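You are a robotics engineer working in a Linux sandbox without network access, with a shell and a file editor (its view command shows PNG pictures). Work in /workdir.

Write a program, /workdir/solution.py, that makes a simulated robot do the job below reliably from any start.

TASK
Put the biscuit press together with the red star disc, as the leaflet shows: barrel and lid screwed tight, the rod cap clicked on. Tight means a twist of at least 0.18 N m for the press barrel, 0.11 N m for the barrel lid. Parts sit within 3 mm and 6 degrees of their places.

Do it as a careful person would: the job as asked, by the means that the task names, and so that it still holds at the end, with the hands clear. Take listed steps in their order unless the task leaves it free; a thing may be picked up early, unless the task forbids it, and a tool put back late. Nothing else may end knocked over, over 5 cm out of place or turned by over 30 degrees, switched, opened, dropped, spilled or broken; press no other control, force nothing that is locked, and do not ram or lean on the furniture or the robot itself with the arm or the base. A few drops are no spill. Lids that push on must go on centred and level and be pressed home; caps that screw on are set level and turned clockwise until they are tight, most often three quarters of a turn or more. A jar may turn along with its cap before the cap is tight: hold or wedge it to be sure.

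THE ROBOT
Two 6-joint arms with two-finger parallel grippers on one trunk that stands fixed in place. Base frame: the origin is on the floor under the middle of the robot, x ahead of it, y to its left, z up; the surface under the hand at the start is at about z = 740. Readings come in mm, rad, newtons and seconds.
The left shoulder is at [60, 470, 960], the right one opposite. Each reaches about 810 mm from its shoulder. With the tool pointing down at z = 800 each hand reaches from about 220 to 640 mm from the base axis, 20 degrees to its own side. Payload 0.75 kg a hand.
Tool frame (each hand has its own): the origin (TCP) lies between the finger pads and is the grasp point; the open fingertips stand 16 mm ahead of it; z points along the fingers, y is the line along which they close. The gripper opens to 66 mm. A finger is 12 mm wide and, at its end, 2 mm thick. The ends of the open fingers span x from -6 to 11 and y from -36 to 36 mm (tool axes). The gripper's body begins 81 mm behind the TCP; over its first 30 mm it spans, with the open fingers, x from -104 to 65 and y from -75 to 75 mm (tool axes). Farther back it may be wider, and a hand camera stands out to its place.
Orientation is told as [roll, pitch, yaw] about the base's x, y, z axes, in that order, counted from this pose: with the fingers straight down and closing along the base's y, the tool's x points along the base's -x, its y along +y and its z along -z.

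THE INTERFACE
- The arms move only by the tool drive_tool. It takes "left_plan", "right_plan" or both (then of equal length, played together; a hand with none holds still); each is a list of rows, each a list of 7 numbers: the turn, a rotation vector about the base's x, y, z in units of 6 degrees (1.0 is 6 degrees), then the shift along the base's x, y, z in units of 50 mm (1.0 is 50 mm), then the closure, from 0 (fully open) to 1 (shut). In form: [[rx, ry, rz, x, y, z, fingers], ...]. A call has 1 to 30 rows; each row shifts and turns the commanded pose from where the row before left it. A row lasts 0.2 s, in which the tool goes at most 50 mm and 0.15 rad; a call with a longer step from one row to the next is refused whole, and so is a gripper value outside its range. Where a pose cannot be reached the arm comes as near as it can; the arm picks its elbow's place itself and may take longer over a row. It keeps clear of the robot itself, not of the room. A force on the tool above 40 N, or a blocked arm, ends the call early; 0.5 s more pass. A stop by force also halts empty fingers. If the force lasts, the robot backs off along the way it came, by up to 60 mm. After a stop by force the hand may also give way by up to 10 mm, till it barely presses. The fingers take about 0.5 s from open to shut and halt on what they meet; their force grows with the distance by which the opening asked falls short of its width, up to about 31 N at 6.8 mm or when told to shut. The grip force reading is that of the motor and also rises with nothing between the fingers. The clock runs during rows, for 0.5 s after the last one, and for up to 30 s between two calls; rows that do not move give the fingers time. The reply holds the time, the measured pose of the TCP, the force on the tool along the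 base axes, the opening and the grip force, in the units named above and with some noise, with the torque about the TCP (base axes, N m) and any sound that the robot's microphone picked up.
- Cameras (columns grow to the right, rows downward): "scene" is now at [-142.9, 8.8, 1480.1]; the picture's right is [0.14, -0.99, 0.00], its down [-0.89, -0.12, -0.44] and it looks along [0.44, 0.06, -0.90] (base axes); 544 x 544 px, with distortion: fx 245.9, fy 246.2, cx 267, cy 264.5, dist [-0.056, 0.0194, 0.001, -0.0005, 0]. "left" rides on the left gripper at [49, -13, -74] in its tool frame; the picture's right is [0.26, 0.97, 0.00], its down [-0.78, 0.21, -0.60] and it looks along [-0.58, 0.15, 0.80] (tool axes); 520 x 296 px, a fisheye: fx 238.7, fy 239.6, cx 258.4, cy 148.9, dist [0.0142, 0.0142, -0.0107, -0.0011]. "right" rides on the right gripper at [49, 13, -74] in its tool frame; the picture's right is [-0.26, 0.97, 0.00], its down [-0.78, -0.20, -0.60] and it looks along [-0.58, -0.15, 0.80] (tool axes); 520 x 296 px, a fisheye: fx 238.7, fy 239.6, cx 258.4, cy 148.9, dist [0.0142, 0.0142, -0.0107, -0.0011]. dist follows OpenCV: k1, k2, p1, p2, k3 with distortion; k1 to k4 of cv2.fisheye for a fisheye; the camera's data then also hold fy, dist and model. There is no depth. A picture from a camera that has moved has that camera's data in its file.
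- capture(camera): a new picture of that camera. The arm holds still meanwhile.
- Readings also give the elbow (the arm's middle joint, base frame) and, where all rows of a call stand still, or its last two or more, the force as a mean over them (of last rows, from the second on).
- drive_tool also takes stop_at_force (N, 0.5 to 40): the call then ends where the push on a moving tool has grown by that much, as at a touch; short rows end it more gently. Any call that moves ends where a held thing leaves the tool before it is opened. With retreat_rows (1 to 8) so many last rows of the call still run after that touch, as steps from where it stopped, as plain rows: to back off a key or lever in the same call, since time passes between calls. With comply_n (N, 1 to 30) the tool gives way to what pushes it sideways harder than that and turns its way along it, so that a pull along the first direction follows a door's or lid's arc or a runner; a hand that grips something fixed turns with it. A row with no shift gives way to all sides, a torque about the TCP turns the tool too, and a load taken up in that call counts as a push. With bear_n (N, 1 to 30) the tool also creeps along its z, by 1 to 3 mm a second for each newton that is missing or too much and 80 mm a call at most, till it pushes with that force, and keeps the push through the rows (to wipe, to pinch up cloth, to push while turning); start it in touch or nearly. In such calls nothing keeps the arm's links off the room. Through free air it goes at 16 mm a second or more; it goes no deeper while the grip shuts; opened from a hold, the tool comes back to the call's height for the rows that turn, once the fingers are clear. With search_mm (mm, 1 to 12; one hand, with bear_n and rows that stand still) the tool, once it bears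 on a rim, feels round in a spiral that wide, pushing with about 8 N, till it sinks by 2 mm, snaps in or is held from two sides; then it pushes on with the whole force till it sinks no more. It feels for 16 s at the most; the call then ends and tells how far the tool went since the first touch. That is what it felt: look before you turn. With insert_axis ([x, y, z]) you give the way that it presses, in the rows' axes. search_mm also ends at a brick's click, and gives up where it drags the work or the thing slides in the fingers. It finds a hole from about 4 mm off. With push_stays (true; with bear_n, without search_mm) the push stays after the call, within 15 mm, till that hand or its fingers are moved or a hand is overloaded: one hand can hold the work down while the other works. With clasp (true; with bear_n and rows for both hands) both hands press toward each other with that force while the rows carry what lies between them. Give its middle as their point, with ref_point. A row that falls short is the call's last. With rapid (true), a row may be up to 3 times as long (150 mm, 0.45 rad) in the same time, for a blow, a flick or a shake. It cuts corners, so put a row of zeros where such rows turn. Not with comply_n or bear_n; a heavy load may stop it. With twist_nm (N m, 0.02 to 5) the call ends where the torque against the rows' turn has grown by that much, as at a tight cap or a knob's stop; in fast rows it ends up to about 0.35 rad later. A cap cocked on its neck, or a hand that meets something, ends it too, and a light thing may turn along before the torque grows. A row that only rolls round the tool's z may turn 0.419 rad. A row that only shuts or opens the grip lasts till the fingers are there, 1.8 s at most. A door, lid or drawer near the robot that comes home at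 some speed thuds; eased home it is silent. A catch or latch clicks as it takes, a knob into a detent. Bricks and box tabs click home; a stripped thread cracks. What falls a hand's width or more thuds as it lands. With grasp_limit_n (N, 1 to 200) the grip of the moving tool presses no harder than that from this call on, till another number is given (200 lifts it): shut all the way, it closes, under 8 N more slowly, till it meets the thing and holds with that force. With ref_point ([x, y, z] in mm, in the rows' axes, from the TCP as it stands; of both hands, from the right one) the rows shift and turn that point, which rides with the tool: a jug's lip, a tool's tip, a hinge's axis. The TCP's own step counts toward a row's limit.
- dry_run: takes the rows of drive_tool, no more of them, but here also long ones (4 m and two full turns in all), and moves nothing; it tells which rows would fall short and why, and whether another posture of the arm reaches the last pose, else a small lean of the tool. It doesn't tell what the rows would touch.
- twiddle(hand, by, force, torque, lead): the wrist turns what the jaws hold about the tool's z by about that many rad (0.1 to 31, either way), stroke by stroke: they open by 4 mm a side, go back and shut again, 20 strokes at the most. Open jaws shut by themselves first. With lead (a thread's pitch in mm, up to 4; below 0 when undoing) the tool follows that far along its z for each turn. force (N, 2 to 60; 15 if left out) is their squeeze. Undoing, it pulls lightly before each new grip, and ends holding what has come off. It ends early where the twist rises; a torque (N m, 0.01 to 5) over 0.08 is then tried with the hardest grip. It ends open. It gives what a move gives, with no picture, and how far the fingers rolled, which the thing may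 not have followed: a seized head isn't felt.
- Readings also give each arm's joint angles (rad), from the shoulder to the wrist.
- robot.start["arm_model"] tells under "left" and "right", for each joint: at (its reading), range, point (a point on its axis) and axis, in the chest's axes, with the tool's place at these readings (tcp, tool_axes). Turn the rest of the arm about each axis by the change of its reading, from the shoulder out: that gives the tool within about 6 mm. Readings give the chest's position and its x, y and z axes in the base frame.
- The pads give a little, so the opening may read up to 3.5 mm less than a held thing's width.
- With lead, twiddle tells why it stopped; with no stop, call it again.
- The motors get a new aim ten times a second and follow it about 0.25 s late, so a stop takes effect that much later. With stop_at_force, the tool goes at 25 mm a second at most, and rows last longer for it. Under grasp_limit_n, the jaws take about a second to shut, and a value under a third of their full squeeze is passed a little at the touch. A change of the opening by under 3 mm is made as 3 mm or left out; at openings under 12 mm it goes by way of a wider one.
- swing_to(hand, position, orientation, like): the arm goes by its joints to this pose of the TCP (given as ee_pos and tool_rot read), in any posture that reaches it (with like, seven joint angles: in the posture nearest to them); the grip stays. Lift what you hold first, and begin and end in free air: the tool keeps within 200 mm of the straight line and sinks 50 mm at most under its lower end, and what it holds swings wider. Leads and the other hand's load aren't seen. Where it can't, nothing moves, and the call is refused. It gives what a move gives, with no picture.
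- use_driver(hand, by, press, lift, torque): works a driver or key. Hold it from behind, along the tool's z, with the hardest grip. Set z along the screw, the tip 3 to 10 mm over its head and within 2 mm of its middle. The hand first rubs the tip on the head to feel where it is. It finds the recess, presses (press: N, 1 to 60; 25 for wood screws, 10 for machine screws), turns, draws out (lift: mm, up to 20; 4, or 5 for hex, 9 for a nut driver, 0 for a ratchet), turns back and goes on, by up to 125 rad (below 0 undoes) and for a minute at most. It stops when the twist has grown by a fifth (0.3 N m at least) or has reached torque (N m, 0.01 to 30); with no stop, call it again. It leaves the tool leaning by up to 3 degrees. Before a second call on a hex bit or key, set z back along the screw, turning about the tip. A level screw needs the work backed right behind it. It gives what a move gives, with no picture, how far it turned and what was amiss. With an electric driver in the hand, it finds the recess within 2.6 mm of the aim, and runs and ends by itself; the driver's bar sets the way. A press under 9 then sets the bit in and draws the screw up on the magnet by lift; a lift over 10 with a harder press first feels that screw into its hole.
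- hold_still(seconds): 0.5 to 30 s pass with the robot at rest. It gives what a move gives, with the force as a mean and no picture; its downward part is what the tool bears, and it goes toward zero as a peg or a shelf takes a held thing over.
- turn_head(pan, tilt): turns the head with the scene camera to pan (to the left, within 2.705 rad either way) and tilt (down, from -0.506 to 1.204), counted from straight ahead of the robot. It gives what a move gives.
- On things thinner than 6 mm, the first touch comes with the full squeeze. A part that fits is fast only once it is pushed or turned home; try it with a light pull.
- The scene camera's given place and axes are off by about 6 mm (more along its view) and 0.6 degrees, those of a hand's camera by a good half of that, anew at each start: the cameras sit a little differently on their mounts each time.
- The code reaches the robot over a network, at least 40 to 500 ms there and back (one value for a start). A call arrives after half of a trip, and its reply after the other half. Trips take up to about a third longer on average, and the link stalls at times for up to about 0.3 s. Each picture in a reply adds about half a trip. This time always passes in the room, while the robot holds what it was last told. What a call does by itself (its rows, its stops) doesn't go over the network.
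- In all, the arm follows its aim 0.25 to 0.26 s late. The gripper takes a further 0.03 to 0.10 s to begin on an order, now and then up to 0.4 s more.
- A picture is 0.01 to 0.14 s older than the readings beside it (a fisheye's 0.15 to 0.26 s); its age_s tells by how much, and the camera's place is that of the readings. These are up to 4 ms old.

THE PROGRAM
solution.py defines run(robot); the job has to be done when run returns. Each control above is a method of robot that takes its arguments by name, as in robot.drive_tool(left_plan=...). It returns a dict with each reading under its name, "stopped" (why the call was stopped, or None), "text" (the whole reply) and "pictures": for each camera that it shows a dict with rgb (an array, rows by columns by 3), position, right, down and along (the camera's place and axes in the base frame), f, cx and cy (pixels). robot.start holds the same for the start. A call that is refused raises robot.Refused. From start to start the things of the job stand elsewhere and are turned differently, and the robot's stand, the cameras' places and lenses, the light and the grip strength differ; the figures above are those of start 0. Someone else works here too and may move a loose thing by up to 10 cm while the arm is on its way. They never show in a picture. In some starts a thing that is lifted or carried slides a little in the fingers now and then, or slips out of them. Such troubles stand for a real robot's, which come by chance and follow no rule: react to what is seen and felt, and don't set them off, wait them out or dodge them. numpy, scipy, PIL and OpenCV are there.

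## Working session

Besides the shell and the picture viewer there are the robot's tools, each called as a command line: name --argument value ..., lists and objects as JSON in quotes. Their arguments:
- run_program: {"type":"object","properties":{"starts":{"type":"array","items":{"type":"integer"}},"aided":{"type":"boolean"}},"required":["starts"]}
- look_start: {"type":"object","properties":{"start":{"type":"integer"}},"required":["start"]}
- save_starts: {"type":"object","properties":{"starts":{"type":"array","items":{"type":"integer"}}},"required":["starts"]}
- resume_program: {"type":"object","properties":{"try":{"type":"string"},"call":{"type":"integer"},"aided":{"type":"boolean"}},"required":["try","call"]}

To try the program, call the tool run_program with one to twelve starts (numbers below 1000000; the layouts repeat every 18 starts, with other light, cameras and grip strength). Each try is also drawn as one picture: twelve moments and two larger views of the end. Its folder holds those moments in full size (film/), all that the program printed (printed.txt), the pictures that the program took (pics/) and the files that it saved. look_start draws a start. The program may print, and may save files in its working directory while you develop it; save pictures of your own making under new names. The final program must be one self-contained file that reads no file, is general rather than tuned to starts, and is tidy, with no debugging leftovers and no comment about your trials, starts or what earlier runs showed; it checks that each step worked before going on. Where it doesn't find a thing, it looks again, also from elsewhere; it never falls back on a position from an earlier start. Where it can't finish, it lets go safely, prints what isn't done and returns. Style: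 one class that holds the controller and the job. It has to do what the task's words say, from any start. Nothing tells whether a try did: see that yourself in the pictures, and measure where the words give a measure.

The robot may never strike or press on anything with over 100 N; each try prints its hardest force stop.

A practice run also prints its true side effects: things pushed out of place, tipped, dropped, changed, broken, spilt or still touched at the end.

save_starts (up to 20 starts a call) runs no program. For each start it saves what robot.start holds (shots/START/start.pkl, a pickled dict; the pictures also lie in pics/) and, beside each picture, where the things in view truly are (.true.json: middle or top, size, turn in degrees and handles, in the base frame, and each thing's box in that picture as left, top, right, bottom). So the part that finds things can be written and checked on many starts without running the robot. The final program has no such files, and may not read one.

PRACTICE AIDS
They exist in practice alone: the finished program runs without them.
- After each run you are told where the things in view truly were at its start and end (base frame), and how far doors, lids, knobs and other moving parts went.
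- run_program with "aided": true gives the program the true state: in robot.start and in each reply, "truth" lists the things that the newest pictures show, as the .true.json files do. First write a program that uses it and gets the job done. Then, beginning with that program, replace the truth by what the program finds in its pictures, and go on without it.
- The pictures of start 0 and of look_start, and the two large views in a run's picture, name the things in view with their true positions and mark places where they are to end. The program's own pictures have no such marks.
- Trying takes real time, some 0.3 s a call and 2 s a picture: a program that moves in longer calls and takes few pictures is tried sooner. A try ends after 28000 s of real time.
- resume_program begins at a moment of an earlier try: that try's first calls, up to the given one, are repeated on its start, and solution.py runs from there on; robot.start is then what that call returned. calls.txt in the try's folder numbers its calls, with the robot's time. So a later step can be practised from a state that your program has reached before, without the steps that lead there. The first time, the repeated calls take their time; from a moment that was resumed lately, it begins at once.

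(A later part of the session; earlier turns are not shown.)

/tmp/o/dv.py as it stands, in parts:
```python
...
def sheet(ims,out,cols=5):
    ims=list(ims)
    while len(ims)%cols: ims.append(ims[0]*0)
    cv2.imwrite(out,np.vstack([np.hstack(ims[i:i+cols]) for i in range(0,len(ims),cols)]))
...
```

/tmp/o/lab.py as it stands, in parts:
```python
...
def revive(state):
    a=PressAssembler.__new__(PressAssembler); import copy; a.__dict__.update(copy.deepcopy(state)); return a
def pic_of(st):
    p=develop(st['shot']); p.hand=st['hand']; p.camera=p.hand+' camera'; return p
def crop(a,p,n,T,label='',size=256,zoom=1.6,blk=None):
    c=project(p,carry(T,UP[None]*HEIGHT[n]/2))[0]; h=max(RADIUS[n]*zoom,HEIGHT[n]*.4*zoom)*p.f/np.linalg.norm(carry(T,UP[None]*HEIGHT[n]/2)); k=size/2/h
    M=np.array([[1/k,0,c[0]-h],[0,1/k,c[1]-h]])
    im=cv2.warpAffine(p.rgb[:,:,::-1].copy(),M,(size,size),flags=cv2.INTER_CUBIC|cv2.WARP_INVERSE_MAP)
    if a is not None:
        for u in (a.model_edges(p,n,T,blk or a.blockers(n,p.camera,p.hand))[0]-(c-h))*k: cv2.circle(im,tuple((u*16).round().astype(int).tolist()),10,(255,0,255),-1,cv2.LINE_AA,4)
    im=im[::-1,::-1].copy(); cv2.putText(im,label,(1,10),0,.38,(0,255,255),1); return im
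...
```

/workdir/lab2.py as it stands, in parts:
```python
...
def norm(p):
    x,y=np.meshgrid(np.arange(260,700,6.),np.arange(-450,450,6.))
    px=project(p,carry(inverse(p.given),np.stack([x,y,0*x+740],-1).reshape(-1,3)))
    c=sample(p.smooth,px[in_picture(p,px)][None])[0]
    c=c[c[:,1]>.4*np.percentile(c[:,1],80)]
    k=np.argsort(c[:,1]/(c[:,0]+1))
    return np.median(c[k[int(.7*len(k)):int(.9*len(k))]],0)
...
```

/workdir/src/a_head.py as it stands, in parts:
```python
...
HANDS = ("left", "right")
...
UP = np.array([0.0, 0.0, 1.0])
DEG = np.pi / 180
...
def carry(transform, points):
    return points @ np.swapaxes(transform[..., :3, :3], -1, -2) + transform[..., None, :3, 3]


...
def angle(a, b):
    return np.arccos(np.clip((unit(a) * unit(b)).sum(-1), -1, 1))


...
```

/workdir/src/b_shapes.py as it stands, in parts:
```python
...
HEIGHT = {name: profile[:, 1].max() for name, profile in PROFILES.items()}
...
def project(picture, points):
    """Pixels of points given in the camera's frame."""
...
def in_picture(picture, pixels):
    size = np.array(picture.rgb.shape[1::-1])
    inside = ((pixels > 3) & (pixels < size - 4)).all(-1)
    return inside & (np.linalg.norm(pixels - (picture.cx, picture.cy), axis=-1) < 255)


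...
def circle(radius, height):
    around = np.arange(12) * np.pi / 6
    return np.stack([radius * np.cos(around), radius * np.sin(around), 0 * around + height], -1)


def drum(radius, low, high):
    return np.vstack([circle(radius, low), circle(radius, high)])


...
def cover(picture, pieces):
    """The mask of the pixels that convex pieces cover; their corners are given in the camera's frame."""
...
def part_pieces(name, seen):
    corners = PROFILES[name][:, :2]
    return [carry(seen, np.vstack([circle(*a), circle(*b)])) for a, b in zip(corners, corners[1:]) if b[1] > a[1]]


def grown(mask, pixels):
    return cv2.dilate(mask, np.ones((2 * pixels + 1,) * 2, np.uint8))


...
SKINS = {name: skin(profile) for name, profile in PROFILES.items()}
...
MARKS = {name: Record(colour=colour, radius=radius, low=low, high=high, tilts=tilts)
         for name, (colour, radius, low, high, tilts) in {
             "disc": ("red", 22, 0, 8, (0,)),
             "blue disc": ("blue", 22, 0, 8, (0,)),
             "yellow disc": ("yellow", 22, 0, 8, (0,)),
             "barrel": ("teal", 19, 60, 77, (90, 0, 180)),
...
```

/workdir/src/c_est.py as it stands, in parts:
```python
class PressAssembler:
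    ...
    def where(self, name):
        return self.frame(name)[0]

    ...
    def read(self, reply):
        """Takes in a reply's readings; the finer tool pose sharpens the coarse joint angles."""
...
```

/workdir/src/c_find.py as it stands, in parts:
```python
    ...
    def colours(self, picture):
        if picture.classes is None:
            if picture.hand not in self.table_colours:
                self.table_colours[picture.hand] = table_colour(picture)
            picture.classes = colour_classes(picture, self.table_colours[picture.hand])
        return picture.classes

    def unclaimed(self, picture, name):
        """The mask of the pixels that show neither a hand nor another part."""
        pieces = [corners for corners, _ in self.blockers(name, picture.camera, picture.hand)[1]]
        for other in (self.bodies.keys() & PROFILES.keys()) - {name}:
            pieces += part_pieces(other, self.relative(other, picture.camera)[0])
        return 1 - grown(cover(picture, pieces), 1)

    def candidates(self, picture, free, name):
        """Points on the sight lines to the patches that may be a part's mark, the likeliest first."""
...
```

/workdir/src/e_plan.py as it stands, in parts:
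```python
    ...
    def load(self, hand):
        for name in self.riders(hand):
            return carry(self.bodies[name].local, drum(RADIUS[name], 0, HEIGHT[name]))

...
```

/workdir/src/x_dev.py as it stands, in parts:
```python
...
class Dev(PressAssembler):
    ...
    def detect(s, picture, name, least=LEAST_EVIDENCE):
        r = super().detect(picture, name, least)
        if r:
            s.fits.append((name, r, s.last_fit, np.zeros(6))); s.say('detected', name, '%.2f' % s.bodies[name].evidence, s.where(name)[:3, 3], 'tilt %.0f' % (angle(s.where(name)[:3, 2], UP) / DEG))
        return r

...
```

```bash
cd /workdir && cat src/g_steps.py src/x_dev.py; cat det.py; cat d0.txt d1.txt | sort -n; echo; cat d0.old d1.old | sort -n
```

```text
    # ---- The job

    def place_press(self):
        """Stands the ring, with what is on it, where both hands reach well above it, unless it is about there."""
        name = self.base
        if not self.holder(name):
            self.locate(name)
        if self.base_placed:
            return
        cost = np.max([spacing_from(arm.shoulder) for arm in self.arms.values()], 0)
        cost += 3 * np.maximum(310 - GROUND[..., 0], 0)
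        site = shift(*self.free_spot(RADIUS[name], cost, self.stack() + sum(map(self.riders, HANDS), [])))
        miss = inverse(site) @ self.where(name)
        self.trace('site', site[:3, 3], miss[:3, 3])
        if self.holder(name) or np.linalg.norm(miss[:2, 3]) > 25 or miss[2, 2] < np.cos(4 * DEG):
            way = [shift(z=30) @ site, site]
            self.set_down(self.take(name, way), name, way)
        part = self.where(name)
        upright = pose(align(part[:3, 2], UP) @ part[:3, :3], (*part[:2, 3], TABLE_Z))
        self.correct(name, None, upright, np.diag([0, 0, 1 / 0.3, 1 / (0.2 * DEG), 1 / (0.2 * DEG), 0])**2)
        self.bodies[name].play, self.base_placed = STANDING, True

    def fit_disc(self):
        """The disc is let fall from just inside the ring's mouth, with the fingertips clear of the rim."""
        if "disc" in self.riders("ring") and self.height_of("disc") < 32 and not self.seated("disc"):
            self.right_disc()
        elif hand := self.bring("disc"):
            self.feed(hand, "disc", None, 40, 1.2, 0.8)
            self.trim(hand, self.tool_for(hand, "disc", self.level(38.7)), self.arms[hand].hold.point, 0.7, 1.2)
            self.release(hand, "disc", 20, opening=8)
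        self.seat("disc", shift(z=20), 0.3)

    def right_disc(self):
        """Tips a disc that stands aslant in the ring, with the fingertips on its high side."""
        aslant = self.where("disc")[:3, 2]
        spot = self.level(28)[:3, 3] - 12 * unit(aslant * (1, 1, 0))
        spins = turn((np.arctan2(-aslant[0], aslant[1]) + np.array([0, np.pi]))[:, None] * UP)
        tools = pose(spins @ TOOL_DOWN, spot) @ shift(*-FINGERTIPS.point)
        hand = "left" if spot[1] > 0 else "right"
        q, cost = self.rate_poses(hand, (shift(z=45) @ tools)[None], 0, self.obstacles(hand, other_arm=False))
        self.make_room(hand, spot)
        self.travel(hand, q[cost.argmin()])
        self.look(hand, ["ring"])
        tool = tools[cost.argmin()]
        tool[:3, 3] += self.level(28)[:3, 3] - 12 * unit(aslant * (1, 1, 0)) - spot
        self.set_fingers(hand, 0)
        self.line(hand, shift(z=20) @ tool)
        self.trim(hand, shift(z=20) @ tool, FINGERTIPS.point, 1.2)
        self.line(hand, shift(z=1) @ tool, speed=2.5, touching=True)
        self.relax(hand)
        self.line(hand, shift(z=22) @ tool, speed=5)
        self.release(hand, "disc", 20, back=25, opening=OPEN)

    def fit_barrel(self):
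        if hand := self.bring("barrel"):
            self.feed(hand, "barrel", None, 40, 3, 0.8)
            self.lower(hand, "barrel", None, 33)
            self.release(hand, "barrel", 35)
        self.screw("barrel", 0.28, 28)
        self.merge(["ring", "disc", "barrel"], "open press")

    def fit_piston(self):
        """The piston is a push fit. It is started here, and the rod pushes it home."""
        if hand := self.bring("piston"):
            self.feed(hand, "piston", None, 128, 6, 0.7, 28)
            self.lower(hand, "piston", None, 111, 28)
            self.release(hand, "piston", self.height_of("piston"), opening=6)

    def fit_rod(self):
        if "rod" not in self.bodies:
            self.locate("racked rod")
            hand = self.approach("racked rod", HOLDS["rod"][:1], self.way_in("rod"))
            self.put("socket", None, self.where("racked rod"), STANDING)
            self.merge(["racked rod"], "rod")
            self.lift(hand, "rod")
        if hand := self.bring("rod"):
            self.feed(hand, "rod", "piston", self.height_of("piston") + 38, 7, 1.0, 12)
            self.lower(hand, "rod", None, 31, 28)
            self.seat("piston", shift(z=np.clip(self.height_of("rod") - 13, 28, self.height_of("piston"))), 0.5)
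            self.release(hand, "rod", 41)
        del self.bodies["piston"]

    def fit_lid(self):
        """The lid's hole passes the rod's tip and then its shoulder before the lid meets the barrel."""
        if hand := self.bring("lid"):
            self.feed(hand, "lid", "rod", 187, 7, 0.8)
            self.lower(hand, "lid", "rod", 159)
            self.feed(hand, "lid", "rod", 153, 7, 0.6)
            self.lower(hand, "lid", None, 133)
            self.feed(hand, "lid", None, 128, 2.5, 0.8)
            self.lower(hand, "lid", None, 121)
            self.release(hand, "lid", 124, back=70)
        self.screw("lid", 0.2, 116)
        self.merge(["open press", "lid"], "closed press")
        self.put("rod", self.base, shift(z=41), slack(0.3, 1, 0.2), slack(0.1, 0.4, 0.06))

    def fit_grip(self):
        if hand := self.bring("grip"):
            self.feed(hand, "grip", "rod", 200, 6, 0.6, 10)
            self.lower(hand, "grip", "rod", 165, 10)
            self.release(hand, "grip", 167)
        self.merge(["rod", "grip"], "plunger")
        self.snapped = False

    def fit_cap(self):
        """The cap is pressed on as it is held; if the fingers slide before it snaps, their tips press on its top."""
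        if hand := self.bring("cap"):
            self.feed(hand, "cap", "plunger", 200, 4, 0.5)
            self.lower(hand, "cap", "plunger", 191)
            self.snap_on(hand, (10, 15, 20), 4)
            self.release(hand, "cap", 192)
        if not self.snapped:
            self.seat("cap", shift(z=192.5), 1)
            hand = self.approach("cap", [FINGERTIPS], [])
            self.set_fingers(hand, 0)
            self.line(hand, shift(z=-9) @ self.where(hand), speed=2, touching=True)
            self.snap_on(hand, (12, 18, 24, 29, 33), 7)
            self.release(hand, "cap", 192, opening=OPEN)
        if not self.snapped:
            raise RuntimeError("the cap wasn't heard to click")

    def snap_on(self, hand, forces, travel):
        lowest = self.where(hand)[2, 3] - travel
        for force in forces:
            if not self.snapped:
                self.press(hand, self.level(200, "plunger")[:3, 3], force, lowest)
                self.trace('snap_on', force, self.where(hand)[2, 3] - lowest, self.reply[hand + "_ft_force"], self.true("cap", "ring"))

    def persist(self, step):
        """Tries a step again and again, each time from where things have got to; returns what is amiss, if anything."""
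        for _ in range(ATTEMPTS):
            try:
                return step()
            except (RuntimeError, self.robot.Refused) as trouble:
                self.trace('SETBACK', step.__name__, trouble)
                amiss = str(trouble)
        return amiss

    def stand_clear(self):
        """Puts down whatever is still held and takes the hands away."""
        for hand in HANDS:
            for name in self.riders(hand):
                if self.entered(name):
                    self.let_go(hand, self.base)
                else:
                    self.check_hold(hand, name)
                    self.restage(name, [])
        for hand in sorted(HANDS, key=lambda side: -self.where(side)[2, 3]):
            self.park(hand)

    def assemble(self):
        steps = {"find the parts": self.survey, "put in the red disc": self.fit_disc,
                 "screw in the barrel": self.fit_barrel, "put in the piston": self.fit_piston,
                 "put in the rod": self.fit_rod, "screw on the lid": self.fit_lid,
                 "put on the grip": self.fit_grip, "click on the cap": self.fit_cap}
        for count, step in enumerate(steps.values()):
            if amiss := self.persist(step):
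                print(f"Stopped because {amiss}. Not done: {', '.join(list(steps)[count:])}.")
                break
            self.trace('CHECKPOINT', step.__name__)
        if amiss := self.persist(self.stand_clear):
            print(f"The hands may not be clear, because {amiss}.")


import pickle, time, copy, traceback
np.set_printoptions(precision=1, suppress=True, linewidth=220)
TN = {'biscuit press foot ring': 'ring', 'red star disc': 'disc', 'piston': 'piston', 'press barrel': 'barrel', 'barrel lid': 'lid', 'wooden palm grip': 'grip', 'rod cap': 'cap', 'plunger rod': 'rod', 'leaflet': 'leaflet', 'yellow round disc': 'yellow disc', 'blue flower disc': 'blue disc'}


LOG = open('log.txt', 'w', buffering=1)


def note(*a):
    print(*a, file=LOG)


class Spy:
    def __init__(s, robot):
        s.robot, s.n, s.start, s.Refused, s.truth, s.calls = robot, 0, robot.start, robot.Refused, {}, []
        s.note(robot.start)

    def note(s, r):
        for t in r.get('truth') or []:
            if t['name'] in TN: s.truth[TN[t['name']]] = t

    def __getattr__(s, k):
        def f(**kw):
            s.n += 1
            r = getattr(s.robot, k)(**kw); s.note(r)
            s.calls.append((s.n, k, kw, {a: b for a, b in r.items() if a != 'pictures'}))
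            if r.get('stopped'): note(f'  #{s.n} {k} STOPPED', r['stopped'], '|', r['text'][:200].replace('\n', ' '))
            for line in r.get('text', '').split('\n'):
                if any(w in line.lower() for w in ('sound', 'heard', 'click', 'thud', 'crack')): note(f'  #{s.n} SOUND', line[:200])
            return r
        return f


class Dev(PressAssembler):
    def __init__(s, robot):
        s.views, s.states, s.t0, s.points = [], [], time.time(), {}
        super().__init__(Spy(robot))

    def say(s, *a):
        note(f'#{s.robot.n} t{s.reply["time"]:.0f}', *[round(float(x), 2) if isinstance(x, float) else x for x in a])

    def trace(s, *a):
        if a[0] == 'CHECKPOINT':
            s.compare(*([n for n in s.bodies if n in PROFILES] if a[1] == 'survey' else s.stack())); s.checkpoint(a[1])
        else: s.flush(); s.say(*a)
        if a[0] == 'SETBACK': s.points[f'setback{s.robot.n}'] = (s.robot.n, s.snapshot())

    def restage(s, name, places):
        s.say('RESTAGE', name); super().restage(name, places)

    def find_loose(s, name):
        s.say('FIND', name); super().find_loose(name)

    def sight_edges(s, picture, name, *a):
        super().sight_edges(picture, name, *a)
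        if s.last_fit is not None: s.fits.append((name, s.last_fit.score > GOOD_SCORE, s.last_fit, np.zeros(6)))

    def find_on_press(s, name):
        r = super().find_on_press(name); f = s.last_fit
        if f is not None: s.fits.append((name, r, f, np.zeros(6)))
        s.flush(); return r

    def plan_grasp(s, name, holds, places, part=None):
        p = super().plan_grasp(name, holds, places, part)
        if getattr(s, 'loud', 0): s.say('plan', name, p.hand, f'cost {p.cost:.1f} lean {p.lean / DEG:.0f} h {p.hold.height} w {p.width}', p.q)
        return p

    def approach(s, *a):
        s.loud = True
        try: return super().approach(*a)
        finally: s.loud = False

    def grip(s, hand, name):
        d = s.relative(name, hand)[0]; hold = s.arms[hand].hold
        s.say('grip', name, 'at', carry(d, hold.height * UP[None])[0] - hold.point, 'axis', d[:3, 2] / DEG)
        try: super().grip(hand, name)
        finally: s.say('   width', s.arms[hand].width, s.reply[hand + '_grasp_force'])

    def detect(s, picture, name, least=LEAST_EVIDENCE):
        r = super().detect(picture, name, least)
        if r:
            s.fits.append((name, r, s.last_fit, np.zeros(6))); s.say('detected', name, '%.2f' % s.bodies[name].evidence, s.where(name)[:3, 3], 'tilt %.0f' % (angle(s.where(name)[:3, 2], UP) / DEG))
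        return r

    def true(s, *names):
        return [(n, t['centre'], t['tilt'], t['yaw']) for n in names for t in [s.robot.truth.get(n)] if t]

    def snapshot(s):
        return copy.deepcopy({k: v for k, v in s.__dict__.items() if k not in ('robot', 'points', 'views', 'states', 'last_fit', 'reply', 'pic', 'fits', 'bare_table')})

    def take_picture(s, hand, shot=None):
        s.flush()
        p = super().take_picture(hand, shot); s.pic, s.fits = p, []
        s.states.append(dict(n=s.robot.n, hand=hand, state=s.snapshot(), shot={k: v for k, v in vars(p).items() if k not in ('smooth', 'maps', 'given', 'hand', 'camera', 'edges', 'classes', 'red', 'filtered')}, truth=dict(s.robot.truth), fits=s.fits))
        return p

    def observe(s, picture, name):
        before = s.relative(name, picture.camera)[0]
        r = super().observe(picture, name); f = s.last_fit
        if f is not None:
            d = difference(before @ shift(z=HEIGHT[name] / 2), f.pose @ shift(z=HEIGHT[name] / 2))
            s.fits.append((name, r, f, d))
        return r

    def flush(s):
        if getattr(s, 'pic', None) is None or not s.fits: return
        s.say(s.pic.hand[0], ' | '.join(f"{n}{'' if r else '?' if r is None else '!'} {f.score:.2f}/{f.count} d{np.linalg.norm(d[:3]):.1f},{np.linalg.norm(d[3:5]) / DEG:.1f} s{getattr(f, 'surprise', 0):.0f}" for n, r, f, d in s.fits))
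        s.pic = None

    def look(s, *a, **k):
        r = super().look(*a, **k); s.flush(); return r

    def compare(s, *names):
        for n in names:
            T = s.where(n); t = s.robot.truth.get({'racked rod': 'rod', 'open press': 'ring', 'closed press': 'ring', 'plunger': 'rod'}.get(n, n))
            rel = inverse(s.where(s.base)) @ T if s.base in s.bodies else T
            s.say('   ', n, 'est', carry(T, UP[None] * HEIGHT[n] / 2)[0], 'tilt %.1f' % (angle(T[:3, 2], UP) / DEG), 'rel', rel[:3, 3], 'true', t and (t['centre'], t['tilt'], t['yaw']))

    def checkpoint(s, tag):
        s.flush(); s.say('CHECKPOINT', tag); s.points[tag] = (s.robot.n, s.snapshot())

    @classmethod
    def resume(cls, robot, folder, tag=None, n=None):
        s = cls.__new__(cls); L = pickle.load(open(f'/workdir/runs/{folder}/log.pkl', 'rb'))
        s.views, s.states, s.t0, s.points = [], [], time.time(), {}
        k, state = L['points'][tag] if tag else (n, next((x['state'] for x in L['states'] if x['n'] == n), L['end']))
        s.__dict__.update(state); s.t0 = time.time(); s.robot = Spy(robot); s.robot.n = k
        s.bare_table = L['maps']; s.read(robot.start)
        for a in s.arms.values():
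            if getattr(a, 'hold', None): a.hold = next((h for h in sum(HOLDS.values(), []) if (h.radius, h.height, h.leans) == (a.hold.radius, a.hold.height, a.hold.leans)), a.hold)
        return s

    def done(s):
        s.flush()
        pickle.dump(dict(states=s.states, calls=s.robot.calls, end=s.snapshot(), points=s.points, maps=s.bare_table), open('log.pkl', 'wb'))
        note('real', round(time.time() - s.t0), 'cpu', round(time.process_time()), 'pics', len(s.states), 'errors', {h: (a.error[:6] / DEG).round(1).tolist() for h, a in s.arms.items()})
exec(open('lab.py').read().split("if __name__")[0])
TN={'blue disc':'blue','yellow disc':'yellow','racked rod':'rod'}
ims=[]; W=[]
for d in sorted(glob.glob('runs/00[89]_start*'))[int(sys.argv[1])::int(sys.argv[2])]:
    t0=time.time()
    L=pickle.load(open(d+'/log.pkl','rb')); truth=L['states'][-1]['truth']; S=pickle.load(open(d+'/scene.pkl','rb'))
    a=revive(L['states'][2]['state']); a.table_colours={}; a.base='ring'; a.robot=Record(capture=lambda camera:S); a.map_table()
    line=f"{int(d[-2:])-18}"; found={}; lf=''; det=a.detect
    def detect(p,n,least):
        if det(p,n,least):
            ev=a.bodies[n].evidence; found[n]=(i,ev); t=truth.get(TN.get(n,n)); T=a.where(n)
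            if np.linalg.norm(carry(T,UP[None]*HEIGHT[n]/2)[0]-t['centre'])>70 or abs(angle(T[:3,2],UP)/DEG-t['tilt'])>15 or ev<float(sys.argv[3]):
                ims.append(crop(a,p,n,a.last_fit.pose,f"{int(d[-2:])-18} {n[:4]} {a.last_fit.merit:.2f} {ev:.2f}",128,2.2))
    a.detect=detect
    for i in (2,5,3,6):
        st=L['states'][i]; p=pic_of(st)
        for h in HANDS: a.arms[h].q=st['state']['arms'][h].q
        a.take_picture=lambda h:p; a.scan(p.hand,AT_THE_START); lf+=f' {a.last_fit.score:.2f}/{a.last_fit.count}' if a.last_fit else ' -'
    pickle.dump({k:v for k,v in vars(a).items() if k not in ('robot','detect','take_picture','last_fit')},open(f'v/surv{int(d[-2:])-18}.pkl','wb'))
    t=truth.get('leaflet'); T=a.where('leaflet')
    if t: line+=f" leaflet {(carry(T,np.array([[96.5,0,0]]))[0]-t['centre'])[:2].round()} {np.arctan2(T[1,0],T[0,0])/DEG-t['yaw']-90:.1f}"+lf
    for n in AT_THE_START:
        t=truth.get(TN.get(n,n))
        if n not in a.bodies: line+=f' | {n} MISSING'; continue
        T=a.where(n); c=carry(T,UP[None]*HEIGHT[n]/2)[0]; e=np.linalg.norm(c-t['centre']); et=angle(T[:3,2],UP)/DEG-t['tilt']
        line+=f" | {n[:4]}{found[n][0]} {found[n][1]:.2f} {e:.0f},{et:.0f}"+('!!' if e>35 or abs(et)>10 else '')
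    print(line,round(time.time()-t0),flush=True)
pickle.dump(W,open(f'v/w{sys.argv[1]}.pkl','wb')); pickle.dump(ims,open(f'ims{sys.argv[1]}.pkl','wb'))
0 leaflet [ 0. -4.] 0.9 0.81/62 0.47/38 0.71/154 0.57/75 | disc2 0.52 7,0 | blue2 0.59 8,0 | yell2 0.58 6,1 | barr3 0.55 6,-1 | lid3 0.75 6,1 | ring MISSING | pist2 0.70 6,-5 | rack5 0.59 6,0 | grip2 0.49 6,4 | cap2 0.61 6,3 21
1 leaflet [3. 5.] 1.9 0.81/51 0.49/40 0.66/89 0.40/66 | disc2 0.47 6,1 | blue2 0.53 5,0 | yell2 0.43 5,1 | barr2 0.56 4,2 | lid MISSING | ring3 0.61 2,0 | pist2 0.60 3,-0 | rack5 0.63 1,0 | grip5 0.55 3,7 | cap5 0.57 2,1 15
2 | disc2 0.44 16,1 | blue2 0.49 13,0 | yell5 0.39 13,0 | barr2 0.47 13,2 | lid5 0.81 22,3 | ring3 0.43 17,0 | pist2 0.58 14,-7 | rack5 0.64 24,0 | grip5 0.61 21,4 | cap5 0.44 17,-4 24
3 leaflet [1. 9.] 0.8 0.78/62 0.56/54 0.74/103 0.55/115 | disc2 0.55 8,1 | blue2 0.54 8,1 | yell2 0.62 6,1 | barr3 0.51 11,-1 | lid5 0.80 9,1 | ring5 0.58 6,0 | pist2 0.75 6,0 | rack5 0.63 11,0 | grip MISSING | cap5 0.58 9,3 28
4 leaflet [29. -2.] -1.1 0.47/43 0.77/38 0.42/75 0.66/74 | disc2 0.46 10,1 | blue2 0.50 10,0 | yell5 0.42 12,1 | barr2 0.46 19,6 | lid3 0.59 18,1 | ring3 0.54 14,0 | pist2 0.53 13,1 | rack5 0.58 23,0 | grip5 0.46 17,-2 | cap5 0.50 20,2 20
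5 leaflet [ 2. -5.] -1.1 0.53/42 0.82/55 0.50/82 0.69/77 | disc2 0.46 9,2 | blue2 0.51 3,0 | yell2 0.35 2,2 | barr2 0.49 1,3 | lid5 0.85 4,1 | ring3 0.53 3,0 | pist2 0.64 2,2 | rack5 0.63 4,0 | grip5 0.62 4,2 | cap5 0.62 4,2 15
6 leaflet [ 19. -11.] -2.2 - 0.82/69 0.78/32 0.65/105 | disc2 0.53 11,0 | blue2 0.53 12,1 | yell2 0.38 13,2 | barr2 0.45 12,2 | lid3 0.78 10,1 | ring2 0.62 8,0 | pist2 0.73 14,3 | rack5 0.73 13,0 | grip5 0.74 13,4 | cap5 0.50 14,4 20
7 leaflet [ 5. -5.] -1.0 0.77/43 0.67/53 0.73/112 0.62/66 | disc2 0.57 11,0 | blue2 0.56 12,1 | yell2 0.64 9,1 | barr2 0.53 11,0 | lid3 0.74 8,-1 | ring5 0.54 9,0 | pist2 0.64 8,3 | rack5 0.74 9,0 | grip5 0.55 9,-1 | cap5 0.56 10,2 15
8 leaflet [4. 8.] 0.1 0.77/58 0.55/49 0.66/125 0.59/101 | disc2 0.49 10,0 | blue2 0.55 12,1 | yell2 0.53 7,1 | barr3 0.37 12,-4 | lid3 0.72 7,2 | ring2 0.44 6,0 | pist2 0.60 8,4 | rack5 0.70 1,0 | grip5 0.67 2,6 | cap2 0.42 6,5 19
9 leaflet [-3.  7.] 1.4 0.81/61 0.49/46 0.72/85 0.30/69 | disc2 0.55 7,0 | blue2 0.49 9,0 | yell2 0.53 6,1 | barr2 0.55 7,1 | lid5 0.85 3,2 | ring2 0.70 5,0 | pist2 0.67 9,-2 | rack5 0.70 1,0 | grip5 0.63 3,10 | cap5 0.55 2,3 13
10 leaflet [18.  3.] -2.8 0.62/50 0.58/49 0.57/93 0.43/68 | disc2 0.46 8,1 | blue2 0.50 9,0 | yell2 0.39 7,3 | barr2 0.43 6,1 | lid5 0.79 9,3 | ring MISSING | pist2 0.53 8,-3 | rack5 0.68 7,0 | grip5 0.44 10,-3 | cap5 0.57 7,1 22
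11 leaflet [-3. -3.] -2.2 0.52/51 0.79/64 0.48/103 0.66/97 | disc2 0.59 7,1 | blue2 0.55 8,1 | yell2 0.57 6,1 | barr2 0.50 6,1 | lid3 0.47 4,1 | ring5 0.53 3,0 | pist2 0.60 6,1 | rack5 0.65 8,0 | grip5 0.66 6,8 | cap5 0.30 7,94!! 23
12 leaflet [-2.  8.] 1.9 0.83/64 0.62/54 0.78/119 0.64/111 | disc2 0.53 9,0 | blue2 0.62 11,1 | yell2 0.59 7,0 | barr2 0.54 9,1 | lid3 0.80 7,1 | ring2 0.74 3,0 | pist3 0.71 12,1 | rack5 0.67 6,0 | grip5 0.59 6,4 | cap2 0.42 3,3 20
13 leaflet [-1. -9.] -1.0 0.66/55 0.83/54 0.58/84 0.73/66 | disc2 0.49 6,1 | blue2 0.52 5,1 | yell2 0.52 7,1 | barr2 0.31 7,3 | lid5 0.89 10,0 | ring3 0.56 8,0 | pist2 0.68 11,-5 | rack5 0.65 10,0 | grip5 0.59 9,2 | cap5 0.32 10,5 25
14 leaflet [0. 0.] 0.1 0.83/59 0.51/43 0.79/78 0.55/80 | disc2 0.50 4,1 | blue2 0.58 4,1 | yell2 0.57 3,1 | barr2 0.40 1,-1 | lid5 0.77 4,1 | ring5 0.59 2,0 | pist2 0.71 1,1 | rack5 0.60 2,0 | grip2 0.44 5,6 | cap5 0.51 6,1 22
15 leaflet [-2.  4.] -0.0 0.64/50 0.82/55 0.59/106 0.66/71 | disc2 0.49 5,1 | blue2 0.48 4,1 | yell2 0.48 3,1 | barr2 0.49 5,-2 | lid3 0.73 12,0 | ring3 0.69 2,0 | pist2 0.65 9,-0 | rack5 0.73 4,0 | grip5 0.64 4,8 | cap5 0.57 4,4 16
16 leaflet [ 2. -8.] -0.4 0.83/52 0.58/51 0.79/112 0.49/68 | disc2 0.54 7,0 | blue2 0.60 6,1 | yell2 0.67 8,1 | barr2 0.35 7,-3 | lid3 0.77 8,1 | ring5 0.61 6,0 | pist2 0.74 6,1 | rack5 0.70 8,0 | grip2 0.53 8,1 | cap5 0.61 8,5 15
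17 leaflet [ 4. -2.] 0.1 0.79/51 0.64/55 0.73/110 0.61/66 | disc2 0.49 6,1 | blue2 0.54 7,1 | yell2 0.60 6,1 | barr2 0.50 7,5 | lid5 0.81 5,2 | ring2 0.54 4,0 | pist2 0.62 8,-2 | rack5 0.68 4,0 | grip6 0.65 4,3 | cap5 0.62 5,4 20

3 ring r 0.1 0|down [310.   0.] |disc l 0.4 0|barr l 0.6 60|pist l 0.1 -12|rod r 1.0 12|lid r 0.5 -12|grip r 0.4 -12|cap r 0.7 -12 18
5 ring l 0.6 -12|down [310.   0.] |disc l 0.9 0|barr l 0.8 60|pist l 0.2 -12|rod r 1.0 12|lid r 0.4 -12|grip r 0.4 -12|cap r 0.6 -12 17
7 ring l 0.1 0|down [310.   0.] |disc l 0.4 0|barr l 1.7 -75 h90|down [440. 442.] |barr l 0.7 50|pist l 0.2 -12|rod r 1.0 12|lid r 0.3 -12|grip r 0.3 -12|cap r 0.6 -12 67
8 ring l 0.1 0|down [310.   0.] |disc l 0.3 0|barr l 0.5 60|pist l 0.4 -12|rod r 1.0 12|lid l 0.7 -12|grip r 0.6 -12|cap r 5.7 90 16
9 disc l 0.4 0|barr l 0.7 60|pist l 2.4 -75|rod r 1.9 24|lid r 0.5 -12|grip r 0.8 -12|cap r 1.2 -12 12
11 ring l 0.1 0|down [310.   0.] |disc l 0.4 0|barr l 0.5 60|pist l 0.4 -12|rod r 1.0 12|lid r 0.4 -12|grip r 0.5 -12|cap r 3.1 -62 17
13 ring r 0.2 0|down [310.   0.] |disc l 0.5 0|barr l 0.4 60|pist l 0.1 -12|rod r 1.0 12|lid r 0.5 -12|grip r 0.5 -12|cap r 4.7 -90 17
15 ring l 0.6 -12|down [310.   0.] |disc l 0.3 0|barr l 0.5 60|pist l 0.2 -12|rod r 1.0 12|lid r 0.4 -12|grip r 0.7 -12|cap r 0.6 -12 18
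17 ring l 0.1 0|down [310.   0.] |disc l 0.4 0|barr l 0.5 60|pist l 0.1 -12|rod r 1.0 12|lid r 0.4 -12|grip r 0.4 -12|cap r 0.6 -12 17
```

```bash
cd /workdir && cat lab.py show.py ed.py; ls old old/src_019; diff old/src_019/c_est.py src/c_est.py; diff old/src_019/c_find.py src/c_find.py | head -120
```

```text
exec(open('dv.py').read())
def revive(state):
    a=PressAssembler.__new__(PressAssembler); import copy; a.__dict__.update(copy.deepcopy(state)); return a
def pic_of(st):
    p=develop(st['shot']); p.hand=st['hand']; p.camera=p.hand+' camera'; return p
def crop(a,p,n,T,label='',size=256,zoom=1.6,blk=None):
    c=project(p,carry(T,UP[None]*HEIGHT[n]/2))[0]; h=max(RADIUS[n]*zoom,HEIGHT[n]*.4*zoom)*p.f/np.linalg.norm(carry(T,UP[None]*HEIGHT[n]/2)); k=size/2/h
    M=np.array([[1/k,0,c[0]-h],[0,1/k,c[1]-h]])
    im=cv2.warpAffine(p.rgb[:,:,::-1].copy(),M,(size,size),flags=cv2.INTER_CUBIC|cv2.WARP_INVERSE_MAP)
    if a is not None:
        for u in (a.model_edges(p,n,T,blk or a.blockers(n,p.camera,p.hand))[0]-(c-h))*k: cv2.circle(im,tuple((u*16).round().astype(int).tolist()),10,(255,0,255),-1,cv2.LINE_AA,4)
    im=im[::-1,::-1].copy(); cv2.putText(im,label,(1,10),0,.38,(0,255,255),1); return im
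if __name__=='__main__':
  out=[]
  for d in sorted(glob.glob('runs/00[89]_start*')):
    L=pickle.load(open(d+'/log.pkl','rb')); truth=L['states'][-1]['truth']
    for i,st in enumerate(L['states']):
        if i in (0,1,4,7): continue
        p=pic_of(st); a=revive(st['state'])
        for n in ['disc','lid','ring','piston','barrel','rod','grip','cap']:
            t=truth.get(n)
            if not t: continue
            c=np.array(t['centre']); tilt=t['tilt']*DEG
            px=project(p,carry(inverse(a.where(p.camera)),c[None]))
            if not in_picture(p,px)[0]: continue
            best=None
            for az in (np.arange(0,360,30 if n=='barrel' else 60) if tilt>3*DEG else [0]):
                ax=np.array([np.sin(tilt)*np.cos(az*DEG),np.sin(tilt)*np.sin(az*DEG),np.cos(tilt)])
                T=pose(align(UP,ax),c)@shift(z=-HEIGHT[n]/2)
                a.put(n,None,T,[1.5]*3+[(10 if tilt>3*DEG else .5)*DEG]*2+[1e-3])
                e,s=a.relative(n,p.camera)
                f=a.match(p,n,e,s@a.covariance@s.T+np.eye(6)*1e-6)
                if f and (best is None or f.merit>best[0].merit): best=(f,T)
            if best and best[0].score>.4 and best[0].count>40:
                a.put(n,None,best[1],[1.5]*3+[(10 if tilt>3*DEG else .5)*DEG]*2+[1e-3])
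                a.observe(p,n)
                out.append((d,i,n,a.last_fit.pose,a.last_fit.score,a.last_fit.count))
            else:
                del a.bodies[n]
                out.append((d,i,n,None,best and best[0].score,best and best[0].count))
    print(d,flush=True)
  pickle.dump(out,open('lab.pkl','wb'))
# show.py run_dir n1 n2 ... (call numbers; ranges a-b)  [env K scale, C cols]
exec(open('lab.py').read().split("if __name__")[0])
d=glob.glob('runs/*'+sys.argv[1]+'*')[-1] if not os.path.isdir(sys.argv[1]) else sys.argv[1]
L=pickle.load(open(d+'/log.pkl','rb')); k=float(os.environ.get('K',1)); ims=[]
want=set()
for x in sys.argv[2:]:
    lo,hi=(x.split('-')*2)[:2] if '-' in x else (x,x); want|=set(range(int(lo),int(hi)+1))
for st in L['states']:
    if st['n'] not in want: continue
    p=pic_of(st); a=revive(st['state']); im=big(p,k,float(os.environ.get('G',1)))
    if not os.environ.get('RAW'):
      for n,r,f,_ in st['fits']:
        for u in f.pixels[::1 if k>1.4 else 2]: cv2.circle(im,tuple(((u*k+(k-1)/2)*16).round().astype(int).tolist()),8,(255,0,255) if r else (0,0,255),-1,cv2.LINE_AA,4)
    im=im[::-1,::-1].copy(); cv2.putText(im,f"{st['n']} {st['hand']}",(5,15),0,.5,(0,255,255),1); ims.append(im)
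sheet(ims,'v/m.png',min(len(ims),int(os.environ.get('C',3))))
def sub(f,a,b,n=1):
    s=open('/workdir/src/'+f).read(); assert s.count(a)>=1,(f,a)
    if n==1: assert s.count(a)==1,(f,a,s.count(a))
    open('/workdir/src/'+f,'w').write(s.replace(a,b))
def swap(f,start,end,b):
    """replace from start up to (not including) end"""
    s=open('/workdir/src/'+f).read(); assert s.count(start)==1,(f,start,s.count(start)); i=s.index(start); j=s.index(end,i+1) if end else len(s)
    open('/workdir/src/'+f,'w').write(s[:i]+b+s[j:])
old:
ba0.py
ba1.py
campose.py
edgeprof.py
fr.py
kin.py
prof.py
prof2.py
src_011
src_018
src_019

old/src_019:
a_head.py
b_shapes.py
c_est.py
c_find.py
d_motion.py
e_plan.py
f_job.py
g_steps.py
x_dev.py
16c16
<         self.base, self.snapped = "ring", False
---
>         self.base, self.base_placed, self.snapped = "ring", False, False
22,23c22,23
<                 closure=0.0, error=np.zeros(12), at=self.add_states(np.r_[ZERO_ERROR, JOINT_DRIFT]))
<             self.put(hand + " camera", hand, CAMERA_MOUNTS[hand], [3.5] * 3 + [0.3 * DEG] * 3)
---
>                 closure=0.0, hold=None, error=np.zeros(12), at=self.add_states(np.r_[ZERO_ERROR, JOINT_DRIFT]))
>             self.put(hand + " camera", hand, CAMERA_MOUNTS[hand], np.diag([3.5] * 3 + [0.3 * DEG] * 3)**2)
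36,37c36,40
<     def put(self, name, parent, local, spread):
<         """Forgets what was known of a body and sets it at a pose in its parent's frame."""
---
>     def put(self, name, parent, local, doubt, play=None):
>         """Forgets what was known of a body and sets it at a pose in its parent's frame.
> 
>         Its play is the covariance of a small move that it may make unnoticed.
>         """
40,41c43,45
<         self.bodies[name] = Record(parent=parent, local=local, at=at, evidence=0, play=1.0, views={})
<         self.loosen(name, spread)
---
>         self.bodies[name] = Record(parent=parent, local=local, at=at, evidence=0, views={},
>                                    play=free_play(name) if play is None else play)
>         self.loosen(name, doubt)
43c47
<     def loosen(self, name, spread):
---
>     def loosen(self, name, doubt):
45c49
<         self.covariance[at, at] += np.diag(np.square(spread))
---
>         self.covariance[at, at] += doubt
163,164c167
<             distance = np.linalg.norm(eye - UP * HEIGHT[name] / 2)
<             points, tangents, outward = outline(PROFILES[name], eye, 2 * distance / picture.f)
---
>             points, tangents, outward = outline(PROFILES[name], eye, 2 / picture.f)
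166c169
<             if name == "disc":  # the red filter leaves only its silhouette
---
>             if picture.filtered:  # only the silhouette is left
225c228,229
<         picture = red_only(picture) if name == "disc" else picture
---
>         if name == "disc" and name not in self.riders(self.base):  # the ring mirrors its red
>             picture = red_only(picture)
250c254
<                 score = votes.max(1).sum() / (len(votes) + 8)
---
>                 score = votes.max(1).sum() / (max(len(votes), 0.8 * len(edges[0])) + 8)
272c276
<             fit = self.match(picture, name, expected, doubt + stray(name, size, body.play))
---
>             fit = self.match(picture, name, expected, doubt + size**2 * body.play)
304c308
<         noise = middle @ noise @ middle.T + 2 * np.linalg.inv(fit.information + np.linalg.inv(stray(name, 2)))
---
>         noise = middle @ noise @ middle.T + 2 * np.linalg.inv(fit.information + np.linalg.inv(4 * free_play(name)))
306,307c310
<             self.put(image, name, np.eye(4), np.zeros(6))
<             self.covariance[self.bodies[image].at, self.bodies[image].at] = noise
---
>             self.put(image, name, np.eye(4), noise)
320c323
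<             self.covariance[body.at, body.at] += stray(name, size, body.play)
---
>             self.loosen(name, size**2 * body.play)
25c25
<             self.put("leaflet", None, best[1], [18, 12, 3, 1 * DEG, 1 * DEG, 2 * DEG])
---
>             self.put("leaflet", None, best[1], np.diag([18, 12, 3, 1 * DEG, 1 * DEG, 2 * DEG])**2)
65c65,66
<         if fit is None or fit.merit < 0.35:
---
>         if (fit is None or fit.merit < 0.35
>                 or in_picture(picture, project(picture, carry(fit.pose, SKINS[name]))).mean() < 0.8):
72,73c73
<         inside = in_picture(picture, project(picture, carry(fit.pose, SKINS[name]))).mean()
<         if (inside < 0.8 or free[whole > 0].mean() < 0.75 or ground[around].mean() < 0.33
---
>         if (free[whole > 0].mean() < 0.75 or ground[around].mean() < 0.33
91,92c91
<         pivot = adjoint(shift(z=height))
<         spread = pivot @ np.diag([5] * 3 + [(3 if len(mark.tilts) == 1 else 8) * DEG] * 2 + [1e-3])**2 @ pivot.T
---
>         spread = slack(5, 5, 3 if len(mark.tilts) == 1 else 8, height)
125c124
<         self.put(name, None, found, [60] * 3 + [30 * DEG] * 2 + [1e-3])
---
>         self.put(name, None, found, slack(60, 60, 30), STANDING if name == "racked rod" else None)
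189a189
>         x, y, _ = self.arms[hand].shoulder - point
191c191
<             if self.watch(hand, point, distances, (0, 12, 24), aside):
---
>             if self.watch(hand, point, np.arctan2(y, x) + aside, 2, distances, (0, 12, 24)):
196a197
>         self.base_placed &= name != self.base
198c199,200
<             self.bodies[name].play = 1.0
---
>             self.attach(name, None)
>             self.bodies[name].play = STANDING if name == "racked rod" else free_play(name)
207,212c209,219
<     def find_on(self, holder, name, heights):
<         """Looks for a part on the axis of the press or the socket: where it should be, else at any of the heights."""
<         body, spread = self.bodies[name], [1.2, 1.2, 3, 2 * DEG, 2 * DEG, 1e-3]
<         guesses = [(shift(z=body.local[2, 3]), LEAST_SCORE)] if body.parent == holder else []
<         guesses += [(shift(z=height), GOOD_SCORE) for height in heights]
<         point, last = carry(self.where(holder) @ guesses[0][0], UP[None] * HEIGHT[name] / 2)[0], self.where(name)
---
>     def seat(self, name, local, doubt):
>         """Tells the filter that a part is on the press, at a pose whose height is known to `doubt`."""
>         self.put(name, self.base, local, 6 * SEATS[name].play + slack(0, doubt, 0), SEATS[name].play)
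>         self.bodies[name].evidence = SURE_EVIDENCE
> 
>     def find_on_press(self, name):
>         """Looks for a part on the press: where it should be, else wherever it may have come to rest there."""
>         body = self.bodies[name]
>         guesses = [(body.local, LEAST_SCORE + 0.05)] if body.parent == self.base else []
>         guesses += [(guess, GOOD_SCORE) for guess in perches(name)]
>         point, last = carry(self.where(self.base) @ guesses[0][0], UP[None] * HEIGHT[name] / 2)[0], self.where(name)
214c221,222
<         holder_seen = False
---
>         near.sort(key=lambda hand: np.linalg.norm(self.where(hand)[:3, 3] - point))
>         press_seen = False
217c225
<             holder_seen |= bool(self.observe(picture, holder))
---
>             press_seen |= bool(self.observe(picture, self.base))
219c227
<                 self.put(name, holder, guess, spread)
---
>                 self.seat(name, guess, 2.5)
223c231
<                     if least < GOOD_SCORE < fit.score:
---
>                     if least < GOOD_SCORE and fit.score > GOOD_SCORE + 0.05:
225c233
<             if fits and holder_seen:
---
>             if fits and press_seen:
227c235
<                 self.put(name, holder, guess, spread)
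---
>                 self.seat(name, guess, 2.5)
229d236
<                     self.bodies[name].evidence = SURE_EVIDENCE
231,233c238,240
<             self.put(name, None, last, spread)
<         if not holder_seen and holder == self.base:
<             self.doubt(holder, "has gone")
---
>             self.put(name, None, last, free_play(name))
>         if not press_seen:
>             self.doubt(self.base, "has gone")
240,247c247,249
<         holders = {self.base: np.arange(SEATS[name].low + 3, SEATS[name].entry + 8, 9)} if name in SEATS else {}
<         if name == "rod":
<             holders["socket"] = [0]
<         for holder, heights in holders.items():
<             near = name in self.bodies and np.linalg.norm((self.where(name) - self.where(holder))[:2, 3]) < 40
<             if near and self.find_on(holder, name, heights):
<                 return
<         self.find_loose(name)
---
>         near = name in SEATS and name in self.bodies and np.linalg.norm(self.relative(name, self.base)[0][:2, 3]) < 40
>         if not (near and self.find_on_press(name)):
>             self.find_loose(name)
```

```bash
cd /workdir && cat dv.py && cat > q3.py <<'EOF'
exec(open('lab.py').read().split("if __name__")[0])
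TN={'blue disc':'blue','yellow disc':'yellow','racked rod':'rod'}
ims=[]
for spec in sys.argv[1:]:
    lay,n=spec.split(':'); d=glob.glob(f'runs/00[89]_start{int(lay)+18}')[0]
    L=pickle.load(open(d+'/log.pkl','rb')); truth=L['states'][-1]['truth']; S=pickle.load(open(d+'/scene.pkl','rb'))
    a=revive(pickle.load(open(f'v/surv{lay}.pkl','rb')))
    t=truth[TN.get(n,n)]
    a.bodies.pop(n,None)
    ev=a.evidence
    for i in (2,5,3,6):
        st=L['states'][i]; p=pic_of(st)
        for h in HANDS: a.arms[h].q=st['state']['arms'][h].q
        free=a.unclaimed(p,n)
        cands=a.candidates(p,free,n)
        dist=[round(float(np.linalg.norm((c-t['centre'])[:2]))) for c in cands]
        log=[]
        def evidence(picture,free,name,fit):
            e=ev(picture,free,name,fit)
            if fit is not None:
                T=a.where(picture.camera)@fit.pose; c=carry(T,UP[None]*HEIGHT[n]/2)[0]
                if np.linalg.norm(c-t['centre'])<35:
                    mark,classes=MARKS[name],a.colours(picture)
                    patch = cover(picture, [carry(fit.pose, drum(mark.radius, mark.low, mark.high))]) > 0
                    whole = cover(picture, part_pieces(name, fit.pose)); around = grown(whole, 5) > grown(whole, 2)
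                    own, ground = classes[mark.colour], classes["table"] + classes["wood"]
                    facing = (fit.normals @ circle(1, 0)[:6, :2].T)**4
                    log.append((fit.merit,f"ev {e:.2f} merit {fit.merit:.2f} sc {fit.score:.2f}/{fit.count} in {in_picture(picture, project(picture, carry(fit.pose, SKINS[name]))).mean():.2f} free {free[whole>0].mean():.2f} gr {ground[around].mean():.2f} own {(own*free)[patch].mean():.2f} dir {(fit.support @ facing / facing.sum(0)).min()/fit.score:.2f} tilt {angle(T[:3,2],UP)/DEG:.0f}/{t['tilt']:.0f}",fit))
            return e
        a.evidence=evidence; a.enter=lambda *x:None; a.bodies[n]=Record(evidence=0,parent=None,local=np.eye(4),at=slice(0,6)) if False else a.bodies.get(n)
        if a.bodies[n] is None: del a.bodies[n]
        try: a.detect(p,n)
        except KeyError: pass
        if log:
            b=max(log,key=lambda x:x[0]); print(spec,i,dist,b[1]); ims.append(crop(a,p,n,b[2].pose,f'{spec} {i}',192,2.0))
        else: print(spec,i,dist,'-')
sheet(ims,'v/m.png',8)
EOF
python3 q3.py 0:ring 10:ring 1:lid 3:grip 11:cap 8:barrel 13:barrel 16:barrel 13:cap 11:lid
```

```text
import os; os.environ['OMP_NUM_THREADS']='1'; os.environ['OPENBLAS_NUM_THREADS']='1'
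import glob,pickle,time,json,sys
exec(''.join(open(f).read() for f in sorted(glob.glob('/workdir/src/[a-l]_*.py'))))
np.set_printoptions(precision=2,suppress=True,linewidth=200)
def sheet(ims,out,cols=5):
    ims=list(ims)
    while len(ims)%cols: ims.append(ims[0]*0)
    cv2.imwrite(out,np.vstack([np.hstack(ims[i:i+cols]) for i in range(0,len(ims),cols)]))
def big(p,k=2,g=1.): return cv2.resize((255*(p.rgb[:,:,::-1]/255.)**g).astype(np.uint8),None,fx=k,fy=k,interpolation=cv2.INTER_CUBIC)
def dots(im,px,k=2,c=(255,0,255)):
    for u in px: cv2.circle(im,tuple(((u*k+(k-1)/2)*16).round().astype(int).tolist()),12,c,-1,cv2.LINE_AA,4)
TN = {'biscuit press foot ring': 'ring', 'red star disc': 'disc', 'piston': 'piston', 'press barrel': 'barrel', 'barrel lid': 'lid', 'wooden palm grip': 'grip', 'rod cap': 'cap', 'plunger rod': 'rod', 'leaflet': 'leaflet', 'yellow round disc': 'yellow disc', 'blue flower disc': 'blue disc'}
0:ring 2 [21, 16, 233, 277] ev 0.00 merit 0.66 sc 0.69/202 in 1.00 free 0.75 gr 0.76 own 0.53 dir 0.92 tilt 2/0
0:ring 5 [21, 40, 331] ev 0.00 merit 0.52 sc 0.56/169 in 0.76 free 1.00 gr 0.97 own 0.68 dir 0.89 tilt 2/0
0:ring 3 [19, 286, 183, 233] ev 0.00 merit 0.52 sc 0.55/159 in 0.52 free 1.00 gr 1.00 own 0.79 dir 1.14 tilt 2/0
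0:ring 6 [154, 18, 340, 380] ev 0.00 merit 0.50 sc 0.55/85 in 0.37 free 1.00 gr 0.79 own 0.69 dir 0.65 tilt 2/0
10:ring 2 [240, 160, 290, 300] -
10:ring 5 [437, 234, 284] -
10:ring 3 [38, 16, 240, 151] ev 0.00 merit 0.44 sc 0.51/130 in 1.00 free 0.64 gr 0.61 own 0.43 dir 0.89 tilt 2/0
10:ring 6 [241, 42, 287, 110] -
1:lid 2 [] -
1:lid 5 [] -
1:lid 3 [32] ev 0.00 merit 0.22 sc 0.36/19 in 1.00 free 0.11 gr 0.42 own 0.07 dir 2.17 tilt 41/0
1:lid 6 [30] -
3:grip 2 [550, 607, 643, 551] -
3:grip 5 [14, 493, 29, 450] ev 0.00 merit 0.57 sc 0.58/79 in 1.00 free 0.69 gr 0.96 own 0.65 dir 0.85 tilt 4/0
3:grip 3 [223, 513, 224, 230] -
3:grip 6 [15, 31, 450, 449] ev 0.00 merit 0.61 sc 0.63/80 in 1.00 free 0.69 gr 0.93 own 0.65 dir 0.92 tilt 4/0
11:cap 2 [571, 527, 144, 173] -
11:cap 5 [8, 471, 55] ev 0.00 merit 0.60 sc 0.60/48 in 1.00 free 1.00 gr 1.00 own 0.51 dir 1.16 tilt 1/0
11:cap 3 [581, 527, 173, 286] -
11:cap 6 [598, 270] -
8:barrel 2 [65] ev 0.00 merit 0.42 sc 0.50/137 in 1.00 free 0.56 gr 0.56 own 0.11 dir 0.89 tilt 84/87
8:barrel 5 [] -
8:barrel 3 [68] ev 0.37 merit 0.45 sc 0.50/201 in 1.00 free 0.86 gr 0.65 own 0.35 dir 0.99 tilt 84/87
8:barrel 6 [] -
13:barrel 2 [22] ev 0.00 merit 0.35 sc 0.43/173 in 1.00 free 0.80 gr 0.64 own 0.31 dir 0.89 tilt 81/79
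13:barrel 5 [] -
13:barrel 3 [15] ev 0.35 merit 0.36 sc 0.42/219 in 1.00 free 0.84 gr 0.74 own 0.34 dir 0.99 tilt 81/79
13:barrel 6 [] -
16:barrel 2 [42] ev 0.35 merit 0.42 sc 0.49/240 in 1.00 free 1.00 gr 0.69 own 0.42 dir 0.85 tilt 96/98
16:barrel 5 [] -
16:barrel 3 [41] ev 0.35 merit 0.41 sc 0.48/248 in 1.00 free 1.00 gr 0.69 own 0.42 dir 0.87 tilt 96/98
16:barrel 6 [36] ev 0.00 merit 0.40 sc 0.48/63 in 0.46 free 1.00 gr 0.58 own 0.98 dir 0.70 tilt 98/98
13:cap 2 [] -
13:cap 5 [7, 354] ev 0.28 merit 0.41 sc 0.41/58 in 1.00 free 1.00 gr 0.85 own 0.90 dir 1.02 tilt 94/90
13:cap 3 [351, 627, 219, 488] -
13:cap 6 [4, 343, 348, 396] ev 0.00 merit 0.69 sc 0.69/29 in 0.42 free 1.00 gr 0.95 own 0.89 dir 0.75 tilt 94/90
11:lid 2 [] -
11:lid 5 [19] ev 0.00 merit 0.46 sc 0.53/29 in 1.00 free 0.13 gr 0.41 own 0.06 dir 1.58 tilt 26/0
11:lid 3 [4] ev 0.46 merit 0.56 sc 0.56/68 in 0.87 free 1.00 gr 0.91 own 0.93 dir 0.96 tilt 2/0
11:lid 6 [6] ev 0.81 merit 0.75 sc 0.76/89 in 1.00 free 0.90 gr 0.84 own 0.84 dir 1.00 tilt 1/0
```

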